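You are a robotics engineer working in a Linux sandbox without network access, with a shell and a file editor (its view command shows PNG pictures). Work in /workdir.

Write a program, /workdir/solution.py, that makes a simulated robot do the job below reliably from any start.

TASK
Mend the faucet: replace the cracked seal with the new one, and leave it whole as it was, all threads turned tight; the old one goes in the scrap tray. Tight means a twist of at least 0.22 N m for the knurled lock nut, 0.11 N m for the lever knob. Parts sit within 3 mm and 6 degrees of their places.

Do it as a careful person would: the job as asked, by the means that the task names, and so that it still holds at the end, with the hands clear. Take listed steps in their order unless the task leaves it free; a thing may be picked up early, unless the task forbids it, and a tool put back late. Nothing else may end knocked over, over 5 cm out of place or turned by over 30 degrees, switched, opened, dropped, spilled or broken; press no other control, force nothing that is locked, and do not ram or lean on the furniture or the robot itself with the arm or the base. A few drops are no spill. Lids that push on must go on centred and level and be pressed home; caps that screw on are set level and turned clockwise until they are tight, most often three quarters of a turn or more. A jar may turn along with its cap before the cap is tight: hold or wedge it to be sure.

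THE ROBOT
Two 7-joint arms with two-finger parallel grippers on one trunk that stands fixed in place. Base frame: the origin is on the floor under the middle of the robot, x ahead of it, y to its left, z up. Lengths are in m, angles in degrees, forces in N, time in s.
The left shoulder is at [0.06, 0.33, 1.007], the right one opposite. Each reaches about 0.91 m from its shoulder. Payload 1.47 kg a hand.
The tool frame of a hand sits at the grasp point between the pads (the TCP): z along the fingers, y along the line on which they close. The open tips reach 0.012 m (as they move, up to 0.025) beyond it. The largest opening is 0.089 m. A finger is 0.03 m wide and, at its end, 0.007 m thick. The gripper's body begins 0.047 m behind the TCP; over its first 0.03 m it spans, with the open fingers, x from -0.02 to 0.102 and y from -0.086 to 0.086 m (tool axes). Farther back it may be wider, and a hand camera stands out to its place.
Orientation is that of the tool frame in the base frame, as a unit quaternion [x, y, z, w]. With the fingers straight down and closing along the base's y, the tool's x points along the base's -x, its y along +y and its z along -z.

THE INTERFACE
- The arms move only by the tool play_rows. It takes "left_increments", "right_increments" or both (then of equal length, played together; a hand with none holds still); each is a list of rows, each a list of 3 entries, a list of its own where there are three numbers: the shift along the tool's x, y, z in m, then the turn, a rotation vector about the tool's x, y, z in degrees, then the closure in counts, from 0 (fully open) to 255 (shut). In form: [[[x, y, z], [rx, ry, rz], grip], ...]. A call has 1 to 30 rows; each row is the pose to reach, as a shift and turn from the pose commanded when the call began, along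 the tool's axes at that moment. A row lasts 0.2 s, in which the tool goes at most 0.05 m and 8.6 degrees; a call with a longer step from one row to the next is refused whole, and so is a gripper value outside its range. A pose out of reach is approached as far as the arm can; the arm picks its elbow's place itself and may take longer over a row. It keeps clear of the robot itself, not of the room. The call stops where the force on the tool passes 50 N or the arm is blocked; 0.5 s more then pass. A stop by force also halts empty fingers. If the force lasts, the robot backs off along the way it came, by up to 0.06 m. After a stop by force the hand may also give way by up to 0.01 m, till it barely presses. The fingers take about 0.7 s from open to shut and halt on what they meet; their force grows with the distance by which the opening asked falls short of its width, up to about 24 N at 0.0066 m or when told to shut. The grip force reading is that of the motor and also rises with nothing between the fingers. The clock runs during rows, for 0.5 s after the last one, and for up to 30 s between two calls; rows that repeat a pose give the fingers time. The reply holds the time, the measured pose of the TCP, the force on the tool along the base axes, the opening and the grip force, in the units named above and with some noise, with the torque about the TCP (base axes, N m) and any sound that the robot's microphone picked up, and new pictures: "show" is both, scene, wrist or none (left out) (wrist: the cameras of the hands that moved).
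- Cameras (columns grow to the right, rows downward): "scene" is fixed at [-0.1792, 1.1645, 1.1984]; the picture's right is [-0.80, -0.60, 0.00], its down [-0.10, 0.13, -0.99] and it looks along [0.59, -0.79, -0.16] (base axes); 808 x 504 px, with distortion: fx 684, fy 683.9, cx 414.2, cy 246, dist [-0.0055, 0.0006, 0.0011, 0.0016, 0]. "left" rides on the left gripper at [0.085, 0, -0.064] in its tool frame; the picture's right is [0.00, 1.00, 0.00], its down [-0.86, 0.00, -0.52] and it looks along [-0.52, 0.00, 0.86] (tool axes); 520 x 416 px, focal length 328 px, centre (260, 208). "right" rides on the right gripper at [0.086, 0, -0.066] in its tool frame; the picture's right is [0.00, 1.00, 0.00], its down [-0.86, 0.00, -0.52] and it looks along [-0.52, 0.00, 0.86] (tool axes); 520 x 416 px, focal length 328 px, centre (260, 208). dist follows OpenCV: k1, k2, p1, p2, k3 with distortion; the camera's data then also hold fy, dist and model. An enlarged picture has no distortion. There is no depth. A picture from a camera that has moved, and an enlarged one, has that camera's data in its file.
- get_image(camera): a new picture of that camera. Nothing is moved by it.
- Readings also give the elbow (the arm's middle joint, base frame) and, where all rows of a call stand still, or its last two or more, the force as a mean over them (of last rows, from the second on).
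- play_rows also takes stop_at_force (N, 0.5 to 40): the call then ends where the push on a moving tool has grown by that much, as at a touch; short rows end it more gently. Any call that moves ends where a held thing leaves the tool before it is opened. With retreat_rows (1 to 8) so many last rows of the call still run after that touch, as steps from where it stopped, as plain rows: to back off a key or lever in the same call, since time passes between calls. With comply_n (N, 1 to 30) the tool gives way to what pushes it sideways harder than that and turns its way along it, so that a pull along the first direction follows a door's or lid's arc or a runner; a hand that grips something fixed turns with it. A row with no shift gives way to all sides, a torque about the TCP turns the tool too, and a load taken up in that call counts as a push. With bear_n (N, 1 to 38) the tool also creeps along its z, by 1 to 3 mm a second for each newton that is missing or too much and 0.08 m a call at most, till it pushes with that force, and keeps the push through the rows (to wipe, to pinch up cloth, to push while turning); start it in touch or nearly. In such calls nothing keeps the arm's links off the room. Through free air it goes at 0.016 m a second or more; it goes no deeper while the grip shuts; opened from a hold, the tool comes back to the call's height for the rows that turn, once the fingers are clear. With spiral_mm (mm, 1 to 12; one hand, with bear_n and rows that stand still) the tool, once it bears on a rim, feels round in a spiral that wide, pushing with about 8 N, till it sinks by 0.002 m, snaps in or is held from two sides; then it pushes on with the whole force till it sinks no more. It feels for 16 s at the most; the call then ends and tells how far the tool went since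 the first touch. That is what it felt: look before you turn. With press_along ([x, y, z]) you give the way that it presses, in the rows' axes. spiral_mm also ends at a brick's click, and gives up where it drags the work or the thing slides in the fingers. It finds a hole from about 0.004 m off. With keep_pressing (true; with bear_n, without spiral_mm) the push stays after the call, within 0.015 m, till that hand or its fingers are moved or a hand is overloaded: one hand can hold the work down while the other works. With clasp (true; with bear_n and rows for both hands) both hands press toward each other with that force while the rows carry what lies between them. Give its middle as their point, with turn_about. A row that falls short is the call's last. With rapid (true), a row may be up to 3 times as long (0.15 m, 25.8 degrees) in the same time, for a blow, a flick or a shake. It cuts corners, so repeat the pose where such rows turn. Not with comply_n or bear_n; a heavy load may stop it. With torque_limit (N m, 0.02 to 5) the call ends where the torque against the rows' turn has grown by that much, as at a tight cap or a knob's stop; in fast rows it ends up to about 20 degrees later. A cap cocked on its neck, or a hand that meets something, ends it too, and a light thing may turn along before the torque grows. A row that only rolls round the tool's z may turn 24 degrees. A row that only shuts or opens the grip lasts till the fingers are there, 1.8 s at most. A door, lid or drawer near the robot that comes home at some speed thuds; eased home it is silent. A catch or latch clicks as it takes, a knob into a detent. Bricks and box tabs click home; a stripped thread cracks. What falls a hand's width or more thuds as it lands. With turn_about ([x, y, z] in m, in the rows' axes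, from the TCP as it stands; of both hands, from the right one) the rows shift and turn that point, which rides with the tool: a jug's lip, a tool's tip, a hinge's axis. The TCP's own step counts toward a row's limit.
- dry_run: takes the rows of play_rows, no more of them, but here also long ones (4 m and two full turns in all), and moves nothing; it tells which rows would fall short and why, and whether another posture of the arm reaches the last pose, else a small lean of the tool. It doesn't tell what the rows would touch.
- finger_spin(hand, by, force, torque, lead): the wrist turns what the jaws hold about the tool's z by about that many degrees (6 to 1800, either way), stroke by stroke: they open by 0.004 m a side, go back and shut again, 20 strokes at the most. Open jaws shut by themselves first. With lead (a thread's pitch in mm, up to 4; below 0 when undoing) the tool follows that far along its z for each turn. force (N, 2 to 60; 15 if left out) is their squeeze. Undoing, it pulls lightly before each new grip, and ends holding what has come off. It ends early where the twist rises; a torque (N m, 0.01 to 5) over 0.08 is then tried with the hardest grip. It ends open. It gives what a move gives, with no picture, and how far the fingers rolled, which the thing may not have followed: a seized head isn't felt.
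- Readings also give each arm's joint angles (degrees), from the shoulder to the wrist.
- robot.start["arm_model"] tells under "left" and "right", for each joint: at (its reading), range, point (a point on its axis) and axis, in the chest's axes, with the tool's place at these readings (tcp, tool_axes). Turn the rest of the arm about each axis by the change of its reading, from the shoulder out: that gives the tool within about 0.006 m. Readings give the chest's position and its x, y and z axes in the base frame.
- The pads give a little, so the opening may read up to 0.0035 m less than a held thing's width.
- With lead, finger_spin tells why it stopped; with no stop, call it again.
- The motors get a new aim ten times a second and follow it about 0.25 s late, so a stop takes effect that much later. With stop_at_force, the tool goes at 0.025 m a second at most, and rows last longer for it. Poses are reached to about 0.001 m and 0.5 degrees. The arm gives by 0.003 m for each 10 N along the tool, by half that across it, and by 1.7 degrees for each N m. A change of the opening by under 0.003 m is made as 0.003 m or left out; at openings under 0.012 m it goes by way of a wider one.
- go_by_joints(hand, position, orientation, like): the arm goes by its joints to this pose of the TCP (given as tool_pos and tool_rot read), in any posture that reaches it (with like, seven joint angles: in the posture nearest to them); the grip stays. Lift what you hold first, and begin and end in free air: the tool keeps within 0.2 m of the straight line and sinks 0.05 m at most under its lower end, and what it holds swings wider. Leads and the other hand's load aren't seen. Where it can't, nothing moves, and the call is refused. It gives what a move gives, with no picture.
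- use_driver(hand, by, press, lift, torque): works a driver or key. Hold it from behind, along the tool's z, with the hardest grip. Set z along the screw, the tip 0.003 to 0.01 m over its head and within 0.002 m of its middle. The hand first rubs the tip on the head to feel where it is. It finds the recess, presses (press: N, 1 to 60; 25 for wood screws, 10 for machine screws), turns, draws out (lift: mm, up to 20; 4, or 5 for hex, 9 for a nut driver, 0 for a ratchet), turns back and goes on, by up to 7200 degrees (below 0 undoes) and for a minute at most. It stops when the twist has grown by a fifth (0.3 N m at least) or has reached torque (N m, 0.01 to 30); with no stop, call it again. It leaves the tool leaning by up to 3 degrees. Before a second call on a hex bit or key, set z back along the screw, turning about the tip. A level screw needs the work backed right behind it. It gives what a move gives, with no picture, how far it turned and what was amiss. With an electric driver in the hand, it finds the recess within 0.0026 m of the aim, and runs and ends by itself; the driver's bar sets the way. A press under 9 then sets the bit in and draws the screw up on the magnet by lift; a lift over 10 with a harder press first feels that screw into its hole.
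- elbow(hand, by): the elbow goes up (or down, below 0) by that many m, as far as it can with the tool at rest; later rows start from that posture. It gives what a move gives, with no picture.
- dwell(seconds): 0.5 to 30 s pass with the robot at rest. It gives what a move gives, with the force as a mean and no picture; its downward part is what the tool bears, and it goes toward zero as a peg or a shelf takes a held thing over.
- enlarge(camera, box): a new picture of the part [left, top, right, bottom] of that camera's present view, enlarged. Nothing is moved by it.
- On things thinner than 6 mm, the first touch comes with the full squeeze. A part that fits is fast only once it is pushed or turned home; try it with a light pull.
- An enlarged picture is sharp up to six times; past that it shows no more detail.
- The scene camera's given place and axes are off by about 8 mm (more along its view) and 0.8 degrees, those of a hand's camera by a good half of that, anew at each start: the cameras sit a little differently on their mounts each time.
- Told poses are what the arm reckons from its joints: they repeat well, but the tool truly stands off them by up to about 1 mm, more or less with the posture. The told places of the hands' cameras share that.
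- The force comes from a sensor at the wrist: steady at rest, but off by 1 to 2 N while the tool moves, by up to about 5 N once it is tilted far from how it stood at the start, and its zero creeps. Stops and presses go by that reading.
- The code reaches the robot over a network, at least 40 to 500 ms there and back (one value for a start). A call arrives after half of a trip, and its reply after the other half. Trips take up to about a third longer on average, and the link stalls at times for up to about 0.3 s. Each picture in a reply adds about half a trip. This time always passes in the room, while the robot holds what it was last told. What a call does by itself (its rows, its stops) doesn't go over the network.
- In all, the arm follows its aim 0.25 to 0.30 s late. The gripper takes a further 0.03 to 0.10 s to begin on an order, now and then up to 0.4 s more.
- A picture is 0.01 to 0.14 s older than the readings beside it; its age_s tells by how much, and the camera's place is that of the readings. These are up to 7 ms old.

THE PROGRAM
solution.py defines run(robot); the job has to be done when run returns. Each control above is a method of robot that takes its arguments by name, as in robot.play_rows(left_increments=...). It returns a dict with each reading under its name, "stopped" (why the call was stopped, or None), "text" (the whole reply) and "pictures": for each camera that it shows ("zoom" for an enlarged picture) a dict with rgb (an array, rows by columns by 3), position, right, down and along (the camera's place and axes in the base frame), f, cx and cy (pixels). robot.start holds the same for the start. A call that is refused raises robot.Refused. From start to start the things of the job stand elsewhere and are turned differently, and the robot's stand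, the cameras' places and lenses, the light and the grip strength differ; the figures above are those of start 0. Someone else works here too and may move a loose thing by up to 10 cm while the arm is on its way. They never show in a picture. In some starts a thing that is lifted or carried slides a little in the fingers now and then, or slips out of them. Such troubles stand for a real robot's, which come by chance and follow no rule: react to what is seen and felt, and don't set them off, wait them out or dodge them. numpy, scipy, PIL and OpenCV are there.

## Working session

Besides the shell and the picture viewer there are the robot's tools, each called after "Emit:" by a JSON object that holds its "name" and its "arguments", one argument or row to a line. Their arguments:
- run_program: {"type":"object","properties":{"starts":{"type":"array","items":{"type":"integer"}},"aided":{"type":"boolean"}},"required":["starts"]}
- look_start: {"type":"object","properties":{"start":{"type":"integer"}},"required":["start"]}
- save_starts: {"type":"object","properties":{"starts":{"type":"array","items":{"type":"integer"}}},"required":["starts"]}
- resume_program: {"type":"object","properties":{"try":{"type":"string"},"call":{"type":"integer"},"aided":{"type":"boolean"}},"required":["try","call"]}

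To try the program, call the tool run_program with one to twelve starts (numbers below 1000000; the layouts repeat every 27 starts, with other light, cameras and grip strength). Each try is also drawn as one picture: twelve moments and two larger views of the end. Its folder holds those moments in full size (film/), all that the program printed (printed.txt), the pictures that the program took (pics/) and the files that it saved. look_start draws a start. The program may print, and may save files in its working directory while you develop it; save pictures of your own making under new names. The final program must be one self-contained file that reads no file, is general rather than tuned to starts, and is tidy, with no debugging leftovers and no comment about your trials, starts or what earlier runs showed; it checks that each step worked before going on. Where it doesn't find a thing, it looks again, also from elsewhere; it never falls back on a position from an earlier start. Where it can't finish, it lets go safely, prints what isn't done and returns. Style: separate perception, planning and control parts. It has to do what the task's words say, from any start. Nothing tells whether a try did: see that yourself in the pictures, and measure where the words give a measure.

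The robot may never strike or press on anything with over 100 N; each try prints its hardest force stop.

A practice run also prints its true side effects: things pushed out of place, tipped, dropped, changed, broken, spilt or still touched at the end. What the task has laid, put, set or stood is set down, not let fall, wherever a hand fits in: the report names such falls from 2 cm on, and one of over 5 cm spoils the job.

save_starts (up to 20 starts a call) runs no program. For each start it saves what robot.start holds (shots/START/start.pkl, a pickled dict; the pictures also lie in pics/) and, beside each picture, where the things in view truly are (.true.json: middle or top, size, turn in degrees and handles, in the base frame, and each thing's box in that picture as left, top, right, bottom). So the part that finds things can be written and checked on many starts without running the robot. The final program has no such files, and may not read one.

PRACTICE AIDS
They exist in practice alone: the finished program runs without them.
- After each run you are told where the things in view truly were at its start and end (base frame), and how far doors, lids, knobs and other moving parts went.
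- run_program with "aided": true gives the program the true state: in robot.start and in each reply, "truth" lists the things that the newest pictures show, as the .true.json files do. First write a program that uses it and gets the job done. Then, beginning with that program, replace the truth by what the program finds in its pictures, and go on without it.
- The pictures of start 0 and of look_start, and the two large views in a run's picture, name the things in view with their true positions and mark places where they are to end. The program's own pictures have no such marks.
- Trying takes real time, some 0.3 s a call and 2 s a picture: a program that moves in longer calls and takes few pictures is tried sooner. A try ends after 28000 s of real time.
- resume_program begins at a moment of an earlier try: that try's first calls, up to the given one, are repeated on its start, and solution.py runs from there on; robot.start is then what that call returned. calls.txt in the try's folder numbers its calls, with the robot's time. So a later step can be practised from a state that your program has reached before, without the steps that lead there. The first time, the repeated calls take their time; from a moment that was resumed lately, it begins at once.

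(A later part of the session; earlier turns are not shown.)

```bash
cd /workdir/dev; cat src/d_planning.py src/e_control.py
```

```text
# =============================================================================
# Planning
# =============================================================================

class Chain:
    """Kinematics of one arm, for many poses at once."""

    def __init__(self, model, chest):
        self.rest = np.array(model["at"], float)
        self.limits = np.array(model["range"], float)
        self.points = chest.to_world(model["point"])
        self.directions = unit(model["axis"]) @ chest.axes.T
        self.tcp = chest.to_world(model["tcp"])
        self.axes = chest.axes @ Rotation.from_matrix(np.array(model["tool_axes"]).T).as_matrix()
        self.shoulder = self.points[0]
        self.sense = np.sign(self.directions[0, 2])

    def forward(self, joints):
        rotation, shift = np.tile(np.eye(3), (len(joints), 1, 1)), np.zeros((len(joints), 3))
        points, directions = [], []
        for i in range(7):
            point, direction = rotation @ self.points[i] + shift, rotation @ self.directions[i]
            step = Rotation.from_rotvec(direction * (joints[:, [i]] - self.rest[i]), degrees=True).as_matrix()
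            rotation, shift = step @ rotation, np.einsum("nij,nj->ni", step, shift - point) + point
            points.append(point)
            directions.append(direction)
        return rotation @ self.tcp + shift, rotation @ self.axes, np.stack(points, 1), np.stack(directions, 1)

    def outward(self, point):
        """Azimuth of a point as seen from the shoulder."""
        return azimuth(point - self.shoulder)

    def unwound(self, pose):
        """The pose's angles, with the yaw counted the way the wrist can turn to it."""
        angles, outward = tool_angles(pose.axes), self.outward(pose.origin)
        angles[0] = outward + wrap(angles[0] - outward)
        return angles

    def line(self, begin, end, shares):
        """Poses on the straight way from one pose to another."""
        first, last = self.unwound(begin), self.unwound(end)
        return [Pose(begin.origin + share * (end.origin - begin.origin), tool_axes(*(first + share * (last - first))))
                for share in shares]

    def solve(self, poses):
        """Elbow-up joint angles for each pose, and how many degrees each keeps from trouble (below 0: no use)."""
        origins, axes = np.array([p.origin for p in poses]), np.array([p.axes for p in poses])
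        joints = np.array([[self.sense * self.outward(p.origin), 30, 0, 80, 0, 70,
                            self.sense * (self.outward(p.origin) - self.unwound(p)[0])] for p in poses])
        weights = np.array([1, 1, 0.02, 1, 1, 1, 1])
        for _ in range(40):
            tcp, now, points, directions = self.forward(joints)
            error = np.c_[origins - tcp, 0.3 * Rotation.from_matrix(axes @ now.transpose(0, 2, 1)).as_rotvec()]
            jacobian = np.concatenate([np.cross(directions, tcp[:, None] - points), 0.3 * directions], 2)
            jacobian = jacobian.transpose(0, 2, 1) * weights
            pull = np.linalg.solve(jacobian @ jacobian.transpose(0, 2, 1) + 2e-4 * np.eye(6), error[..., None])
            step = np.degrees(np.einsum("nji,nj->ni", jacobian, pull[..., 0])) * weights
            joints += step * np.minimum(1, 20 / (np.abs(step).max(1, keepdims=True) + 1e-9))
        margin = np.minimum(joints - self.limits[:, 0], self.limits[:, 1] - joints).min(1) - 15
        margin = np.min([margin, joints[:, 5] - 20, joints[:, 3] - 29], axis=0)
        return joints, np.where(np.linalg.norm(error, axis=1) < 5e-4, margin, -99.0)


@dataclass
class Bench:
    """What is known of the work place. `foot` is the point of the table under the faucet's post."""
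    foot: np.ndarray
    table: TableMap
    yaw: float = 0.0
    lever_yaw: float = 0.0
    spout_yaw: float = 0.0
    peg: np.ndarray = None
    tray: Pose = None
    places: dict = field(default_factory=dict)

    def on_post(self, height, yaw=0.0):
        return upright(self.foot + UP * height, yaw)

    def is_at_post(self, point):
        return span(point, self.foot) < 0.035

    def is_in_tray(self, point):
        return self.tray is not None and np.abs(self.tray.to_local(point)[:2]).max() < 0.05

    def seat(self, part):
        return self.on_post(part.seat, {LEVER: self.lever_yaw, SPOUT: self.spout_yaw}.get(part, 0.0))

    def blocks(self, skip=None):
        """What the hand has to keep off: rows of x, y, yaw, half length, half width, rounding and top."""
        faucet = upright(self.foot, self.yaw)
        boxes = [(faucet, 0, 0, 0.075, 0.055, 0, SLAB_TOP), (faucet, 0, 0, 0, 0, 0.019, POST_TOP),
                 (faucet, 0.052, 0, 0.017, 0.078, 0, 0.036), (faucet, -0.052, 0, 0.017, 0.078, 0, 0.036)]
        if self.peg is not None:
            peg = upright(self.peg, self.yaw)
            boxes += [(peg, 0, 0, 0.035, 0.035, 0, PEG_FOOT), (peg, 0, 0, 0, 0, 0.019, PEG_TOP)]
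        if self.tray is not None and skip != "tray":
            boxes += [(self.tray * upright([0, 0, 0], side), 0.053, 0, 0, 0.053, 0.003, TRAY_RIM) for side in range(0, 360, 90)]
        for part, pose in self.places.items():
            if part is not skip:
                boxes.append((pose, 0, 0, 0, 0, part.shape.radius, part.shape.height))
                if part is LEVER:
                    boxes.append((pose, 0.05, 0, 0.033, 0.009, 0, 0.023))
                if part is SPOUT:
                    boxes += [(pose, d, 0, 0.01, 0, 0.012, tube_point(d)[2] + 0.015) for d in np.arange(0.04, 0.19, 0.028)]
        return np.array([[*pose.to_world([x, y, 0])[:2], pose.yaw, length, width, rounding, pose.origin[2] + top]
                         for pose, x, y, length, width, rounding, top in boxes])


def clearance(balls, blocks):
    """For each set of balls (x, y, z, radius), the least distance from the blocks."""
    offset = balls[..., None, :2] - blocks[:, :2]
    along = heading(blocks[:, 2])
    local = np.stack([(offset * along[:, :2]).sum(-1), offset[..., 1] * along[:, 0] - offset[..., 0] * along[:, 1]], -1)
    beside = np.linalg.norm(np.maximum(np.abs(local) - blocks[:, 3:5], 0), axis=-1) - blocks[:, 5]
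    above = balls[..., None, 2] - blocks[:, 6]
    distance = np.hypot(np.maximum(beside, 0), np.maximum(above, 0)) + np.minimum(np.maximum(beside, above), 0)
    return (distance - balls[..., None, 3]).min((-1, -2))


def finger_balls(opening):
    tip = tip_reach(opening)
    return np.array([(x, side * (opening / 2 + out), tip - back, radius) for side in (-1, 1) for x in (-0.011, 0, 0.011)
                     for back, out, radius in ((0.004, 0.004, 0.004), (0.012, 0.005, 0.005), (0.024, 0.007, 0.007),
                                               (0.038, 0.008, 0.009), (0.054, 0.013, 0.011))])


def body_balls(opening):
    balls = [(0, side * (0.052 + opening / 4), -0.066, 0.013) for side in (-1, 1)]
    balls += [(0, y, -0.067, 0.02) for y in (-0.035, 0, 0.035)]
    balls += [(x, y, -0.071, 0.02) for x in (0.05, 0.084) for y in (-0.012, 0.012)]
    balls += [(-0.045, y, z, 0.014) for y in (-0.008, 0.008) for z in (-0.091, -0.108)]
    balls += [(-0.005, y, -0.11, 0.042) for y in (-0.02, 0.02)]
    return np.array(balls + [(0, 0, z, 0.052) for z in (-0.16, -0.2, -0.25)])


def part_balls(part):
    """Balls around a part, in its own frame."""
    balls = [(0, 0, part.shape.height / 2, part.shape.radius + 0.002)]
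    if part is LEVER:
        balls += [(x, 0, 0.012, 0.014) for x in (0.035, 0.055, 0.073)]
    if part is SPOUT:
        balls += [(*tube_point(d), 0.014) for d in np.arange(0.04, 0.18, 0.025)] + [(0.18, 0, 0.08, 0.022)]
    return np.array(balls)


def placed(balls, poses):
    return np.array([np.c_[pose.to_world(balls[:, :3]), balls[:, 3]] for pose in poses])


def grip_pose(part, origin, yaw, tilt=0.0, lift=None):
    """The tool pose in which the pads hold a level part from its sides, their lowest corner `lift` over its underside."""
    axes, slope = tool_axes(yaw, tilt), np.tan(np.radians(max(tilt, 1e-3)))
    behind = np.clip(0.002 * (1 / slope - slope), -0.012, PAD_HALF_WIDTH)
    corner = origin + UP * (part.grab if lift is None else lift) - behind * heading(yaw)
    return Pose(corner - axes @ [-PAD_HALF_WIDTH, 0, tip_reach(part.width)], axes)


SPOUT_HELD = tool_pose(tube_point(0.070), 180, 26).inverse()
STEEP = 65


@dataclass
class Hold:
    """A part in the jaws: its pose in the tool frame, and how the picture showed it when it was taken."""
    part: Part
    pose: Pose
    width: float
    seen: Fit = None

    def tool_at(self, pose):
        return pose * self.pose.inverse()


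class Planner:
    """Chooses poses and ways for one arm."""

    def __init__(self, chain, camera, bench):
        self.chain, self.camera, self.bench = chain, camera, bench

    def gaps(self, poses, opening, skip=None, hold=None):
        """How far the hand, and what it holds, stays from the things on the bench in each pose."""
        blocks, body = self.bench.blocks(skip), placed(body_balls(opening), poses)
        gaps = np.min([clearance(placed(finger_balls(opening), poses), blocks), clearance(body, blocks) - 0.004,
                       (body[..., 2] - body[..., 3]).min(1) - self.bench.foot[2]], axis=0)
        if hold is not None:
            gaps = np.minimum(gaps, clearance(placed(part_balls(hold.part), [p * hold.pose for p in poses]), blocks))
        return gaps

    def choose(self, poses, costs, gaps=None, rises=(0.0, 0.08), wanted=0.02):
        """The index of the best pose that the arm reaches, also when raised by each of the rises; or None."""
        costs = np.array(costs, float) + [abs(wrap(p.yaw - self.chain.outward(p.origin))) / 150 for p in poses]
        if gaps is not None:
            costs += np.where(gaps > 0.001, 4 * np.maximum(0, 1 - gaps / wanted) ** 2, np.inf)
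        order = [i for i in np.argsort(costs) if np.isfinite(costs[i])]
        for first in range(0, len(order), 80):
            batch = order[first:first + 80]
            joints, margins = self.chain.solve([poses[i].shifted(UP * rise) for i in batch for rise in rises])
            margins = margins.reshape(len(batch), -1).min(1)
            folded = joints[:, 1].reshape(len(batch), -1).min(1) < 4
            total = np.where(margins > 0, costs[batch] + np.maximum(0, 1 - margins / 12) + 0.7 * folded, np.inf)
            if np.isfinite(total.min()):
                return batch[total.argmin()]
        return None

    def _overhang(self, poses):
        """1 where the camera, low over the table, would hang over something that is not known to be bare."""
        return np.array([self.bench.table.room_at(p.to_world([0.1, 0, -0.05])) == 0 for p in poses], float)

    def _yaws(self, point, step=15):
        return self.chain.outward(point) + np.arange(-135, 136, step)

    def viewpoint(self, point, distance):
        """A pose from which the camera looks down on the point from about that far."""
        options = [(self.camera.tool_for(point, distance + more, yaw, tilt), abs(tilt - 31) / 10 + more * 15)
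                   for yaw in self._yaws(point, 30) for tilt in (15, 31, 45, 60) for more in (0, 0.04, 0.08, 0.14)]
        poses, costs = zip(*options)
        best = self.choose(poses, costs, self.gaps(poses, FULL_OPENING) - 0.015, rises=(0.0,))
        return None if best is None else poses[best]

    def grasp(self, part, pose, opening):
        """The tool pose in which to take a lying part, upright if the arm reaches that; or None."""
        yaws = [pose.yaw, pose.yaw + 180] if part is LEVER else self._yaws(pose.origin)
        options = [(grip_pose(part, pose.origin, yaw, tilt), (2 + tilt / 8) * (tilt > 0) + 0.6 * (yaw == pose.yaw + 180))
                   for yaw in yaws for tilt in (0, 8, 16, 25, 35, 45, 55, STEEP)]
        poses, costs = zip(*options)
        best = self.choose(poses, costs + 0.5 * self._overhang(poses), self.gaps(poses, opening, part), wanted=0.012)
        return None if best is None else poses[best]

    def parking(self, hold, keep_off=()):
        """A level pose on a bare place of the table for the held part, from where it can be taken upright."""
        bench, part = self.bench, hold.part
        spots = bench.table.points[::4, ::4].reshape(-1, 3)
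        reach = np.linalg.norm((spots - self.chain.shoulder)[:, :2], axis=1)
        spots = spots[(bench.table.room_at(spots) > part.shape.radius + 0.012) & (reach > 0.42) & (reach < 0.66)]
        balls = part_balls(part)
        turns = range(-105, 106, 15) if part is LEVER else (-60, -30, 0, 30, 60)
        around = clearance(placed(balls[:1], [Pose(spot) for spot in spots]) * [1, 1, 0, 1], bench.blocks(part))
        costs = 3 * np.maximum(0, 1 - around / 0.05) + 3 * np.maximum(0, 1 - bench.table.room_at(spots) / 0.07) \
            + 6 * np.linalg.norm(spots - bench.foot, axis=1) + [sum(span(s, p) < 0.05 for p in keep_off) * 9 for s in spots]
        poses, tools, totals = [], [], []
        for i in np.argsort(costs)[:60]:
            for angle in turns:
                tool = tool_pose(spots[i], self.chain.outward(spots[i]) + angle, tool_angles(hold.pose.axes.T)[1])
                pose = upright(spots[i], (tool * hold.pose).yaw)
                if np.all(bench.table.room_at(pose.to_world(balls[:, :3])) > balls[:, 3] + 0.008):
                    poses.append(pose)
                    tools.append(hold.tool_at(pose))
                    totals.append(costs[i])
        if not poses:
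            return None
        gaps = np.minimum(self.gaps(tools, part.width + 0.02, part),
                          clearance(placed(balls, poses) * [1, 1, 0, 1], bench.blocks(part)) - 0.01)
        best = self.choose(tools, totals + 0.5 * self._overhang(tools), gaps, wanted=0.025)
        return None if best is None else poses[best]

    def peg_pose(self):
        """How the spout is to sit on its peg: in the arm's reach, and out of the way."""
        bench = self.bench
        poses = [upright(bench.peg + UP * PEG_FOOT, bench.spout_yaw + angle) for angle in range(-90, 91, 10)]
        tools = [pose * SPOUT_HELD.inverse() for pose in poses]
        tubes = placed(part_balls(SPOUT)[2:], poses)
        loose = np.array([[*pose.origin[:2], 0, 0, 0, 0.09, 9] for pose in bench.places.values()
                          if not bench.is_at_post(pose.origin)] + [[*bench.foot[:2], 0, 0, 0, 0.1, 9]])
        costs = [abs(wrap(pose.yaw - bench.spout_yaw)) / 45 for pose in poses] + 60 * np.maximum(0, -clearance(tubes, loose))
        gaps = np.minimum(self.gaps(tools, 0.04, SPOUT), clearance(tubes, bench.blocks(SPOUT)))
        best = self.choose(tools, costs, gaps, rises=(0.0, 0.2))
        return None if best is None else poses[best]

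    def steep_yaw(self):
        """The side from which the steeply tilted hand gets at the seal's seat."""
        seat = self.bench.seat(OLD_SEAL).origin
        yaws = self._yaws(seat, 10)
        poses = [grip_pose(OLD_SEAL, seat, yaw, STEEP) for yaw in yaws]
        costs = [abs(abs(yaw - self.chain.outward(seat)) - 60) / 20 - 0.3 * np.sign(self.chain.outward(seat) - yaw)
                 * self.chain.sense for yaw in yaws]
        gaps = clearance(placed(body_balls(0.06)[-5:], poses), self.bench.blocks(OLD_SEAL))
        best = self.choose(poses, costs, gaps, rises=(0.0, 0.08, 0.17))
        return None if best is None else yaws[best]

    def over_tray(self, hold):
        """The tool pose in which the held seal lies on the middle of the tray's floor."""
        middle, level = self.bench.tray.origin + UP * (TRAY_FLOOR + 0.006), tool_angles(hold.pose.axes.T)[1]
        options = [(Pose(middle - tool_axes(yaw, tilt) @ hold.pose.origin, tool_axes(yaw, tilt)), abs(tilt - level) / 15)
                   for yaw in self._yaws(middle, 10) for tilt in (5, 15, 25, 33, 40, 46)]
        poses, costs = zip(*options)
        best = self.choose(poses, costs + 0.5 * self._overhang(poses), self.gaps(poses, 0.056, "tray"))
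        return None if best is None else poses[best]

    def route(self, begin, end, opening, hold=None):
        """Poses by way of which the hand goes up, across and down, as low as the things on the bench allow."""
        low = max(begin.origin[2], end.origin[2], self.bench.foot[2] + 0.09)
        best, widest = None, -np.inf
        for pull in (0.0, 0.06, 0.12):
            for z in np.arange(low, max(low, self.bench.foot[2] + 0.31) + 0.001, 0.015):
                corners = [Pose(at_height(pose.origin - pull * heading(self.chain.outward(pose.origin)), z), pose.axes)
                           for pose in (begin, end)]
                way = self.chain.line(*corners, np.linspace(0, 1, 19))
                ramps = [self.chain.line(pose, corner, (0.35, 0.7)) for pose, corner in zip((begin, end), corners)]
                gap = self.gaps(way + (sum(ramps, []) if pull else []), opening, hold and hold.part, hold).min()
                if gap > widest + 0.003 and self.chain.solve(way[::3])[1].min() > -3:
                    best, widest = corners, gap
                    if gap > 0.015:
                        return [*best, end]
            if widest > 0.004:
                break
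        return None if best is None or widest < -0.002 else [*best, end]


# =============================================================================
# Control
# =============================================================================

class Arm:
    """One arm. It keeps track of the commanded pose, so that goals can be given in the base frame."""

    MAX_ROWS = 30

    def __init__(self, robot, side):
        self.robot, self.side = robot, side
        start = robot.start
        chest = Pose(start["chest position"], np.array(start["chest axes"]).T)
        self.chain = Chain(start["arm_model"][side], chest)
        self.grip, self.lost_at = 0, None
        self._read(start)
        self._resync()
        self.camera = HandCamera(start["pictures"][side], self.pose)

    def _read(self, reply):
        def get(name):
            return reply[f"{self.side}_{name}"]
        self.pose = Pose(get("tool_pos"), Rotation.from_quat(get("tool_rot")).as_matrix())
        self.force, self.torque = np.array(get("force")), np.array(get("torque"))
        self.width, self.squeeze = get("gripper_width"), get("finger_force")
        self.joints = np.array(get("joint angles"))
        self.stop_reason = reply["stopped"] or ""
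        if "left the tool" in self.stop_reason:
            self.lost_at = self.pose
        return reply

    def _resync(self):
        self.aim, self.doubt = self.pose, 1.0

    def _blend(self, distance):
        """Corrects the tracked command by the reading; `doubt` is its variance in units of the reading's."""
        self.doubt += 0.02 + (distance / 0.1) ** 2
        gain = self.doubt / (self.doubt + 1)
        miss = np.r_[self.pose.origin - self.aim.origin,
                     Rotation.from_matrix(self.pose.axes @ self.aim.axes.T).as_rotvec(degrees=True)]
        if np.linalg.norm(miss[:3]) > 0.002 or np.linalg.norm(miss[3:]) > 1.5:
            self._resync()
        else:
            self.aim, self.doubt = self.aim.nudged(gain * miss), gain

    def play(self, path, free=False, **options):
        """Plays poses as rows. Returns whether the move was stopped. `free`: the hand touches nothing."""
        for first in range(0, len(path), self.MAX_ROWS):
            chunk, home = path[first:first + self.MAX_ROWS], self.aim.inverse()
            rows = [[step.origin.tolist(), Rotation.from_matrix(step.axes).as_rotvec(degrees=True).tolist(), self.grip]
                    for step in (home * pose for pose in chunk)]
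            self._read(self.robot.play_rows(**{f"{self.side}_increments": rows}, **options))
            if self.stop_reason:
                self._resync()
                return True
            distance, self.aim = np.linalg.norm(rows[-1][0]), chunk[-1]
            if free:
                self._blend(distance)
        return False

    def _rows_needed(self, goal, step, turn_step):
        angles = np.abs(self.chain.unwound(goal) - self.chain.unwound(self.aim))
        return max(np.linalg.norm(goal.origin - self.aim.origin) / step, np.linalg.norm(angles) / turn_step, 1)

    def move(self, goal, step=0.04):
        """Goes to the goal through free air, starting and ending gently."""
        for _ in range(8):
            if self._rows_needed(goal, 3e-4, 0.25) <= 1:
                return
            count = int(np.ceil(1.5 * self._rows_needed(goal, step, 8))) + 1
            part = min(1.0, 0.97 * self.MAX_ROWS / count) if count > self.MAX_ROWS else 1.0
            count = min(count, self.MAX_ROWS)
            ramp = np.arange(1, count + 1) / count
            stopped = self.play(self.chain.line(self.aim, goal, part * ramp ** 2 * (3 - 2 * ramp)), free=True)
            if stopped and "left the tool" not in self.stop_reason:
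                raise Failure(f"the arm was stopped on its way ({self.stop_reason})")
        if self._rows_needed(goal, 0.003, 2) > 1:
            raise Failure("the arm does not reach its goal")

    def feel(self, goal, force, step=0.002):
        """Goes slowly toward the goal until the push grows by `force`. Returns whether it was stopped."""
        count = int(np.ceil(self._rows_needed(goal, step, 3)))
        return self.play(self.chain.line(self.aim, goal, np.arange(1, count + 1) / count), stop_at_force=force)

    def feel_along(self, shift, force, step=0.002):
        return self.feel(self.aim.shifted(np.array(shift, float)), force, step)

    def slide_to(self, origin):
        """Goes straight to the place without turning."""
        count = int(span(origin, self.aim.origin) / 0.03) + 3
        self.play([self.aim.shifted((origin - self.aim.origin) * i / count) for i in range(1, count + 1)], free=True)

    def rise_to(self, z):
        if self.aim.origin[2] < z - 0.002:
            self.move(Pose(at_height(self.aim.origin, z), self.aim.axes))

    def roll(self, angle, rise=0.0, step=15, **options):
        """Rolls about the tool's z (clockwise from above when it points down) while it rises."""
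        count = int(np.ceil(abs(angle) / step))
        return self.play([Pose(self.aim.origin + UP * rise * i / count, self.aim.axes @ turn("z", angle * i / count))
                          for i in range(1, count + 1)], **options)

    def jaws(self, opening):
        self.grip = int(np.clip(round(255 * (1 - opening / FULL_OPENING)), 0, 255))
        self.play([self.aim] * 2)

    def rest(self, seconds=0.5):
        self._read(self.robot.dwell(seconds=seconds))

    def swing_to(self, goal):
        """Goes to the goal by its joints, ending in the elbow-up posture."""
        joints, _ = self.chain.solve([goal])
        self._read(self.robot.go_by_joints(hand=self.side, position=goal.origin.tolist(), like=joints[0].tolist(),
                                           orientation=Rotation.from_matrix(goal.axes).as_quat().tolist()))
        self._resync()

    def spin(self, angle, lead, torque):
        """Screws on what the jaws hold. Returns how far the fingers rolled."""
        reply = self._read(self.robot.finger_spin(hand=self.side, by=angle, lead=lead * 1000, torque=torque))
        self._resync()
        return abs(reply["fingers rolled"])

    def look(self):
        return self.camera.view(self.robot.get_image(camera=self.side)["pictures"][self.side], self.width)

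    def look_at(self, point, radius):
        """An enlarged picture of what lies within `radius` of the point."""
        box = self.camera.box_around(self.pose, point, radius)
        if box is None:
            return self.look()
        return self.camera.view(self.robot.enlarge(camera=self.side, box=box)["pictures"]["zoom"], self.width)
```

```bash
cd /workdir/dev; sed -n 1,480p src/f_job.py
```

```text
# =============================================================================
# The job
# =============================================================================

TURNS = 6  # of both threads
DRAG = 1.3  # how far the lock nut takes the spout along as it gets tight
LEAST_SQUEEZE = 0.6  # jaws that rest with less hold nothing


def need(value, complaint):
    if value is None:
        raise Failure(complaint)
    return value


def room_for(part):
    """The radius of what an enlarged picture has to show around a lying part."""
    return 0.075 if part is LEVER else 0.05


def search_pattern(step, rings=2):
    """Level offsets: none, then rings of growing size."""
    return [np.zeros(3)] + [ring * step * heading(angle) for ring in range(1, rings + 1)
                            for angle in (0, 180, 90, 270, 45, 225, 135, 315)[:4 * ring]]


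class Survey:
    """Finds the faucet, calibrates the working hand's camera on it, and maps the bench."""

    def __init__(self, robot):
        self.robot = robot
        self.arms = [Arm(robot, side) for side in ("left", "right")]

    def slab(self):
        """Where the speckled slab is, from where it shows in several pictures."""
        sightings, first = [], [arm.pose for arm in self.arms]
        views = [arm.camera.view(self.robot.start["pictures"][arm.side], arm.width) for arm in self.arms]
        for shift in ((0.06, 0.1, 0), (0.1, -0.1, 0), (0.12, 0, -0.06), None):
            sightings += [(view.pose.origin, view.ray(pixel)) for view in views if (pixel := slab_pixel(view)) is not None]
            for i, one in enumerate(sightings):
                for other in sightings[:i]:
                    point, miss = meeting_point(*np.array([one, other]).transpose(1, 0, 2))
                    if one[1] @ other[1] < 0.985 and miss < 0.02 and 0.2 < (point - one[0]) @ one[1] < 1.2:
                        return point
            if shift is not None:
                for arm, pose in zip(self.arms, first):
                    arm.slide_to(pose.origin + shift)
                views = [arm.look() for arm in self.arms]
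        raise Failure("the faucet is not to be seen")

    def run(self):
        slab = self.slab()
        arm, idle = sorted(self.arms, key=lambda one: span(one.chain.shoulder, slab))
        side = np.sign(idle.chain.shoulder[1])
        idle.swing_to(tool_pose(idle.chain.shoulder + [0.36, 0.25 * side, 0.12], 35 * side))
        outward = arm.chain.outward(slab)
        arm.swing_to(arm.camera.tool_for(slab, 0.45, outward, 31))
        overview = arm.look()
        slab = overview.on_level(need(slab_pixel(overview), "the faucet's slab is not to be seen from above"), slab[2])
        dot = self.calibrate(arm, slab + UP * (DOT_LEVEL - SLAB_TOP), outward)
        foot = dot - UP * DOT_LEVEL
        return arm, self.map(arm, Bench(foot, TableMap(foot)), outward)

    def calibrate(self, arm, dot, outward):
        """Looks at the knob's red dot from all sides and touches it. Returns where it is."""
        sightings = []
        for aside, tilt in (((0, 0.08, 0), 31), ((-0.02, -0.08, 0), 22), ((-0.06, 0, 0), 40), ((0.02, 0, 0), 31)):
            if len(sightings) < 2:
                arm.move(arm.camera.tool_for(dot + turn("z", outward) @ aside, 0.25, outward, tilt))
                view = arm.look_at(dot, 0.06)
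                if (pixel := sight_dot(view, dot, 0.05)) is not None:
                    sightings.append((view, pixel))
        if len(sightings) < 2:
            raise Failure("the knob's red dot is not to be seen")
        dot, miss = meeting_point(np.array([view.pose.origin for view, _ in sightings]),
                                  np.array([view.ray(pixel) for view, pixel in sightings]))
        if miss > 0.004:
            raise Failure("the views of the knob do not agree")
        for angle, height in ((-130, 0.04), (-45, 0.015), (45, 0.04), (130, 0.015), (90, 0.04), (0, 0.02), (-90, 0.04)):
            if len(sightings) < 6:
                arm.move(tool_pose(dot + UP * max(height, 0.04), outward + angle))
                arm.move(tool_pose(dot + UP * height, outward + angle))
                view = arm.look_at(dot, 0.025)
                if (pixel := sight_dot(view, dot, 0.018)) is not None:
                    sightings.append((view, pixel))
                arm.rise_to(dot[2] + 0.04)
        if len(sightings) < 5:
            raise Failure("the knob's red dot is not to be seen from near")
        dot, _ = calibrate(arm.camera, sightings, dot)
        arm.move(tool_pose(dot + UP * 0.04, outward))
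        arm.jaws(0)
        if not arm.feel_along(-UP * 0.028, 2, 0.001):
            raise Failure("the knob is not felt where it is seen")
        top = arm.pose.origin[2] - tip_reach(0)
        arm.rise_to(top + 0.042)
        arm.jaws(FULL_OPENING)
        dot, misfit = calibrate(arm.camera, sightings, dot, top + 0.0003)
        if misfit > 2:
            raise Failure("the hand's camera cannot be calibrated")
        return dot

    def map(self, arm, bench, outward):
        foot = bench.foot
        arm.move(arm.camera.tool_for(foot, 0.46, outward, 31))
        view = arm.look()
        view.wood = arm.camera.wood = table_tint(view, foot)
        faucet = fit_yaw(view, FAUCET, Pose(foot), 180)
        spout = fit_yaw(view, TUBE, bench.on_post(SPOUT.seat), 180)
        lever = fit_yaw(view, HANDLE, bench.on_post(LEVER.seat, faucet.pose.yaw), 8)
        trace('yaws', faucet.pose.yaw, faucet.score, spout.pose.yaw, spout.score, lever.pose.yaw, lever.score, view.wood)
        if min(faucet.score, spout.score, lever.score) < 0.15:
            raise Failure("it cannot be made out how the faucet is turned")
        bench.yaw, bench.spout_yaw, bench.lever_yaw = faucet.pose.yaw, spout.pose.yaw, lever.pose.yaw
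        bench.peg = faucet.pose.to_world(PEG_FROM_FAUCET)
        bench.places = {part: bench.seat(part) for part in (KNOB, LEVER, DOME, NUT, GLIDE, SPOUT)}
        planner, views = Planner(arm.chain, arm.camera, bench), [view]
        for angle in (-110, 120):
            pose = planner.viewpoint(foot + 0.15 * heading(outward + angle), 0.46)
            if pose is not None:
                arm.move(pose)
                views.append(arm.look())
        for view in views:
            bench.table.add(view)
            bench.tray = bench.tray or find_tray(view, foot[2])
            if NEW_SEAL not in bench.places:
                if seal := find_lying(view, NEW_SEAL, Pose(view.on_level(view.centre, foot[2])), 0.24):
                    bench.places[NEW_SEAL] = seal
        return bench


class Hand:
    """Finds, takes, carries and sets down things on the bench with one arm."""

    def __init__(self, arm, bench):
        self.arm, self.bench = arm, bench
        self.planner = Planner(arm.chain, arm.camera, bench)
        self.hold = None
        self.left_at = Pose(bench.foot)  # where the last part has left the jaws

    def go(self, goal):
        """Goes to the goal over the things on the bench."""
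        opening = self.hold.width if self.hold else max(self.arm.width, 0.03)
        for pose in need(self.planner.route(self.arm.aim, goal, opening, self.hold), "there is no free way for the hand"):
            self.arm.move(pose, step=0.03 if self.hold else 0.045)
        trace('at', self.arm.pose.origin, tool_angles(self.arm.pose.axes).round(1), self.arm.joints)

    # ---- searching

    def _sweep(self, near, distance):
        """Points of the table with pictures of them: first where a thing was, then all around the faucet."""
        foot = self.bench.foot
        ring = [foot + 0.2 * heading(self.arm.chain.outward(foot) + angle) for angle in (-110, 180, 110, -55, 55, 0)]
        for point in [at_height(near, foot[2]), *sorted(ring, key=lambda spot: span(spot, near))]:
            if pose := self.planner.viewpoint(point, distance):
                self.go(pose)
                yield point, self.arm.look()

    def _pick_out(self, part, view, point):
        """Where the part lies in the picture, on the table or the slab, as an enlarged picture bears out; or None."""
        bench = self.bench
        taken = [pose.origin for pose in bench.places.values()] + [bench.foot]

        def possible(spot):
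            on_slab = np.all(np.abs(upright(bench.foot, bench.yaw).to_local(spot)[:2]) < (0.075, 0.055))
            return on_slab == (spot[2] > bench.foot[2] + SLAB_TOP / 2) and span(spot, bench.foot) < 0.38 \
                and all(span(spot, other) > 0.025 for other in taken)

        for guess, reach in [(Pose(point), 0.16)] * 2 + [(bench.on_post(SLAB_TOP), 0.07)]:
            if rough := find_lying(view, part, guess, reach, possible=possible, least=0.18):
                if pose := find_lying(self.arm.look_at(rough.origin, room_for(part)), part, rough, 0.008, least=0.33):
                    return pose
                taken.append(rough.origin)
        return None

    def find(self, part, near):
        """Searches the bench for a part that lies flat. Notes and returns its place, or None."""
        self.bench.places.pop(part, None)
        self.arm.jaws(FULL_OPENING)
        for point, view in self._sweep(near, 0.33):
            if pose := self._pick_out(part, view, point):
                self.bench.places[part] = pose
                return pose
        return None

    def find_tray(self):
        bench = self.bench
        for _, view in self._sweep(bench.tray.origin if bench.tray else bench.foot, 0.36):
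            if tray := find_tray(view, bench.foot[2]):
                bench.tray = tray
                return tray
        raise Failure("the scrap tray is not to be found")

    # ---- holding

    def measure(self, reach, swing):
        """How the held part sits in the jaws now."""
        part, pose = self.hold.part, self.hold.pose
        middle = (self.arm.pose * pose).to_world([0, 0, part.shape.height * 0.6])
        view = self.arm.look_at(middle, max(part.shape.radius, 0.02) + reach + 0.006)
        fit = fit_held(view, seal_shape(self.arm.width) if part.rubber else part.shape, pose, reach, swing,
                       np.zeros(3) if part is SPOUT else None, [(POST, Pose(self.bench.foot))])
        trace('held', part.name, fit.pose.origin, 'change', (pose.inverse() * fit.pose).origin * 1000, Rotation.from_matrix((pose.inverse() * fit.pose).axes).as_rotvec(degrees=True).round(1), fit.score, 'world', self.arm.pose * fit.pose)
        return fit

    def close_on(self, part, pose):
        """Shuts the jaws on the part at that pose. Returns whether they hold it."""
        arm = self.arm
        soft = part.rubber and not self.bench.is_at_post(pose.origin)
        arm.jaws(SOFT_GRIP if soft else 0)
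        trace('grip', part.name, arm.width, arm.squeeze, arm.force)
        if not (arm.squeeze > LEAST_SQUEEZE if soft else -0.004 < arm.width - part.width < 0.0035):
            return False
        if part not in (LEVER, SPOUT):
            pose = upright(pose.origin, tool_angles(arm.pose.axes)[0])
        self.hold, arm.lost_at = Hold(part, arm.pose.inverse() * pose, arm.width), None
        self.bench.places.pop(part, None)
        return True

    def release(self, opening=None):
        """Opens the jaws, and notes where the part has left them."""
        self.left_at = ((self.has_dropped() and self.arm.lost_at) or self.arm.pose) * self.hold.pose
        self.arm.jaws(opening or self.hold.part.width + 0.012)
        self.hold = None

    def has_dropped(self):
        return self.arm.width < self.hold.width - 0.008 or self.arm.squeeze < LEAST_SQUEEZE

    def is_steady(self):
        """Whether the held part still sits as it did when it was taken."""
        if self.has_dropped():
            return False
        before, now = self.hold.seen, self.measure(0.004, 5)
        change = before.pose.inverse() * now.pose
        loose = 3 if self.hold.part.rubber else 1
        return now.score > max(0.15, 0.5 * before.score) and np.linalg.norm(change.origin) < 0.0016 * loose \
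            and change.lean < 3.5 * loose

    # ---- taking and setting down

    def _hover(self, part, opening):
        """Goes over the lying part, following it if it has been moved. Returns the tool pose in which to grip it."""
        arm, places = self.arm, self.bench.places
        near = self.left_at.origin
        for _ in range(6):
            pose = places.get(part) or need(self.find(part, near), f"the {part.name} is not to be found")
            grasp = need(self.planner.grasp(part, pose, opening), f"the hand cannot get at the {part.name}")
            arm.jaws(opening + 0.01)
            self.go(grasp.shifted(UP * 0.06))
            seen = find_lying(arm.look_at(pose.origin + UP * 0.005, room_for(part)), part, pose, 0.018)
            if seen is None:
                near = places.pop(part).origin
                continue
            places[part], turned = seen, wrap(seen.yaw - pose.yaw) * (part is LEVER)
            if span(seen.origin, pose.origin) < 0.006 and abs(turned) < 6:
                yaw, tilt, _ = tool_angles(grasp.axes)
                return grip_pose(part, seen.origin, yaw + turned, tilt)
        raise Failure(f"the {part.name} does not stay where it is seen")

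    def take(self, part):
        """Takes a lying part and lifts it a little. Returns whether the jaws have got it."""
        arm, opening = self.arm, part.width + 0.013
        grasp = self._hover(part, opening)
        arm.jaws(opening)
        arm.move(grasp.shifted(UP * (part.shape.height + 0.003)))
        open_tips, down = tip_reach(opening), -grasp.axes[2, 2]
        touching = grasp.origin[2] - part.grab - (tip_reach(part.width) - open_tips) * down
        touched = arm.feel(Pose(at_height(grasp.origin, touching - 0.004), grasp.axes), 2.5)
        error = arm.pose.origin[2] - touching if touched else 0.0
        trace('table touch', error * 1000, touched)
        if error < 0.003:
            growth = (tip_reach(SOFT_GRIP if part.rubber else part.width) - open_tips) * down
            arm.move(Pose(at_height(grasp.origin, touching + error + growth + part.grab), grasp.axes))
            if self.close_on(part, self.bench.places[part].shifted(UP * error)):
                self.hold.pose.origin[1] = 0.0
                self.hold.seen = self.measure(0.004, 5)
                arm.rise_to(arm.aim.origin[2] + 0.05)
                return True
        arm.jaws(opening)
        arm.rise_to(grasp.origin[2] + 0.06)
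        return False

    def _over_free_place(self):
        """Carries the held part over a bare place of the table. Returns the tool pose that sets it there."""
        bench, hold, tried = self.bench, self.hold, []
        while len(tried) < 6 and (place := self.planner.parking(hold, tried)):
            tried.append(place.origin)
            self.go(hold.tool_at(place).shifted(UP * 0.075))
            view = self.arm.look()
            bench.table.revise(view, place.origin, 0.045, [(LOAD, (view.tool * hold.pose).shifted(-UP * 0.006))])
            trace('park', hold.part.name, place, bench.table.room_at(place.origin))
            if self.has_dropped() or hold.part is LEVER or bench.table.room_at(place.origin) > hold.part.shape.radius + 0.006:
                return hold.tool_at(place)
        raise Failure(f"there is no free place for the {hold.part.name}")

    def set_down(self):
        """Sets the held part on a bare place of the table. Returns whether it is then seen there."""
        arm, bench, part = self.arm, self.bench, self.hold.part
        goal = None if self.has_dropped() else self._over_free_place()
        if not self.has_dropped():
            arm.move(goal.shifted(UP * 0.032))
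        if self.has_dropped():
            self.release()
            trace('dropped', part.name, self.left_at)
            return False
        arm.feel(goal.shifted(-UP * 0.03), 2.5, 0.003)
        trace('down', (arm.pose.origin - goal.origin) * 1000)
        self.release(part.width + 0.016)
        arm.rise_to(bench.foot[2] + 0.085)
        guess = upright(at_height(self.left_at.origin, bench.foot[2]), self.left_at.yaw)
        if pose := find_lying(arm.look_at(guess.origin, room_for(part) + 0.01), part, guess, 0.028):
            bench.places[part] = pose
        return pose is not None

    def fetch(self, part, over_post):
        """Brings a lying part, held upright and steady, to the pose `over_post`. False: it has fallen at the post."""
        for _ in range(8):
            if not self.take(part):
                continue
            if tool_angles(self.arm.aim.axes)[1] < 3 and self.is_steady():
                self.go(self.hold.tool_at(over_post))
                if self.is_steady():
                    return True
            if not self.set_down() and self.bench.is_at_post(self.left_at.origin):
                return False
        raise Failure(f"the {part.name} cannot be brought to the faucet")

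    def let_go(self):
        """Lowers what the jaws hold until something bears it, opens them and goes up."""
        arm = self.arm
        if self.hold and not self.has_dropped():
            arm.feel(Pose(at_height(arm.aim.origin, self.bench.foot[2]), arm.aim.axes), 3, 0.005)
        arm.jaws(min(arm.width + 0.016, FULL_OPENING))
        arm.feel_along(UP * max(0.02, self.bench.foot[2] + 0.3 - arm.aim.origin[2]), 10, 0.005)


class Repair:
    """The steps of the repair."""

    def __init__(self, arm, bench):
        self.arm, self.bench = arm, bench
        self.hand = Hand(arm, bench)
        self.planner = self.hand.planner
        self.outward = arm.chain.outward(bench.foot)
        self.clear = bench.foot[2] + POST_TOP + 0.012

    def steps(self):
        """The name, the method and the arguments of each step."""
        steps = [(f"take off the {part.name}", self.lay_aside, part, self.bench.foot)
                 for part in (KNOB, LEVER, DOME, NUT, GLIDE)]
        steps += [("set the spout and its top seal on the peg", self.park_spout),
                  ("put the cracked seal in the scrap tray", self.scrap_old_seal),
                  ("fit the new seal", self.fit_new_seal),
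                  ("put back the spout and its top seal", self.return_spout),
                  ("put back the glide ring", self.put_back, GLIDE),
                  ("put back the knurled lock nut", self.lock_spout)]
        steps += [(f"put back the {part.name}", self.put_back, part) for part in (DOME, LEVER, KNOB)]
        return steps + [("take the hand clear", self.stand_back)]

    # ---- looking at the faucet

    def sight_post(self):
        """Where the bare post stands for the hand in its present posture."""
        foot = self.bench.foot
        fit = fit_shape(self.arm.look_at(foot + UP * 0.17, 0.035), POST, Pose(foot), level_slides(0.003))
        trace('post', (fit.pose.origin - foot) * 1000, fit.score)
        return fit.pose.origin if fit.score > 0.15 else foot

    def over_post(self, yaw=None):
        """Takes the empty hand up over the post."""
        self.arm.rise_to(self.clear + 0.035)
        self.hand.go(tool_pose(at_height(self.bench.foot, self.clear + 0.04), self.outward if yaw is None else yaw))

    def height_on_post(self, part, yaw):
        """How far over its seat the part is seen from over the post, or None."""
        self.over_post(yaw)
        seat = self.bench.seat(part)
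        view = self.arm.look_at(seat.origin + UP * (part.shape.height + 0.006), 0.04)
        bodies = [(POST, Pose(self.bench.foot))] * (part is not KNOB)
        fit = fit_shape(view, part.shape, seat.shifted(UP * 0.009), [slide(UP * 0.012), *level_slides(0.001)], bodies,
                        costs=[0, 0.03, 0.03], accept=lambda pose: has_colour(view, part, pose, bodies))
        trace('on post', part.name, (fit.pose.origin - seat.origin) * 1000, fit.score, getattr(view, 'colour', None))
        return fit.pose.origin[2] - seat.origin[2] if fit.score > 0.25 else None

    def stands_proud(self, part, yaw):
        """Whether the part is seen to sit too high on the post, from this side or else from another."""
        for side in (yaw, self.outward + 50, self.outward - 50):
            if (height := self.height_on_post(part, side)) is not None:
                return height > 0.003
        return False

    def stand_back(self):
        self.hand.go(self.arm.camera.tool_for(self.bench.foot, 0.42, self.outward, 31))

    # ---- taking apart

    def lever_side(self):
        """The hand's yaw for the lever: along its handle, whichever way the wrist does better."""
        yaw = self.bench.lever_yaw
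        return yaw if abs(wrap(yaw - self.outward)) < 135 else yaw + 180

    def unscrew(self, part):
        """Undoes the part stroke by stroke until a light pull lifts it. Returns whether the jaws got hold of it."""
        arm, seat = self.arm, self.bench.seat(part)
        for stroke in range(26):
            pose = seat.shifted(UP * min(stroke, 14) * part.pitch / 2)
            if stroke:
                arm.roll(180, step=20, free=True)
                arm.move(grip_pose(part, pose.origin, self.outward - 90))
            if not self.hand.close_on(part, pose):
                return False
            arm.roll(-180, part.pitch / 2)
            before = arm.pose.origin[2]
            stopped = arm.feel_along(UP * 0.005, 6, 0.001)
            if self.hand.has_dropped() or (not stopped and arm.pose.origin[2] > before + 0.002):
                trace('free after', stroke + 1)
                return True
            self.hand.release(part.width + 0.013)
        raise Failure(f"the {part.name} does not come off its thread")

    def lift_off(self, part):
        """Lifts the part off the post, if it is there. Returns whether the jaws got hold of it."""
        arm, hand, seat = self.arm, self.hand, self.bench.seat(part)
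        yaw = self.lever_side() if part is LEVER else self.outward - 90 * bool(part.pitch)
        arm.jaws(part.width + 0.024)
        self.over_post(yaw)
        arm.feel(grip_pose(part, seat.origin, yaw), 8, 0.005)
        for _ in range(3):
            if not (self.unscrew(part) if part.pitch else hand.close_on(part, seat)):
                arm.jaws(part.width + 0.024)
                self.over_post(yaw)
                return False
            rise = self.clear - (arm.aim * hand.hold.pose).origin[2]
            if not arm.feel_along(UP * rise, 10, 0.005) or hand.has_dropped():
                return True
            hand.release()
            arm.feel(grip_pose(part, seat.origin, yaw), 8, 0.005)
        raise Failure(f"the {part.name} does not come off")

    def lay_aside(self, part, near):
        """Brings the part to a bare place of the table: from the post, or from where it has fallen near that point."""
        hand, bench = self.hand, self.bench
        for _ in range(6):
            held = bench.is_at_post(near) and self.lift_off(part)
            if not held and (pose := hand.find(part, near)):
                if pose.origin[2] < bench.foot[2] + 0.01 and not bench.is_in_tray(pose.origin):
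                    return
                held = hand.take(part)
            if held and hand.set_down():
                return
            if not held and part not in bench.places and bench.is_at_post(near):
                break
            near = hand.left_at.origin if held else bench.foot
        raise Failure(f"the {part.name} has been lost")

    # ---- the spout

    def grip_spout(self, guess):
        """Takes the spout by its tube where it stands on the post or the peg."""
        arm, hand = self.arm, self.hand
        bodies = [(POST, Pose(self.bench.foot))]
        for _ in range(3):
            arm.jaws(0.045)
            hand.go((guess * SPOUT_HELD.inverse()).shifted(UP * 0.07))
            fit = fit_yaw(arm.look(), TUBE, guess, 25, bodies)
            trace('spout', fit.pose, fit.score)
            if fit.score < 0.2:
                raise Failure("the spout is not to be seen where it was left")
            guess = fit.pose
            grasp = guess * SPOUT_HELD.inverse()
            arm.move(grasp.shifted(UP * 0.04))
            if not arm.feel(grasp, 5, 0.004) and hand.close_on(SPOUT, guess):
                hand.hold.pose = SPOUT_HELD
                return
        raise Failure("the spout cannot be gripped")

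    def remeasure_spout(self, reach=0.006, swing=6):
        """Updates how the spout sits in the jaws; it swings between the pads at the lightest knock."""
        hand = self.hand
        if hand.has_dropped():
            raise Slipped("the spout has slipped out of the fingers")
```

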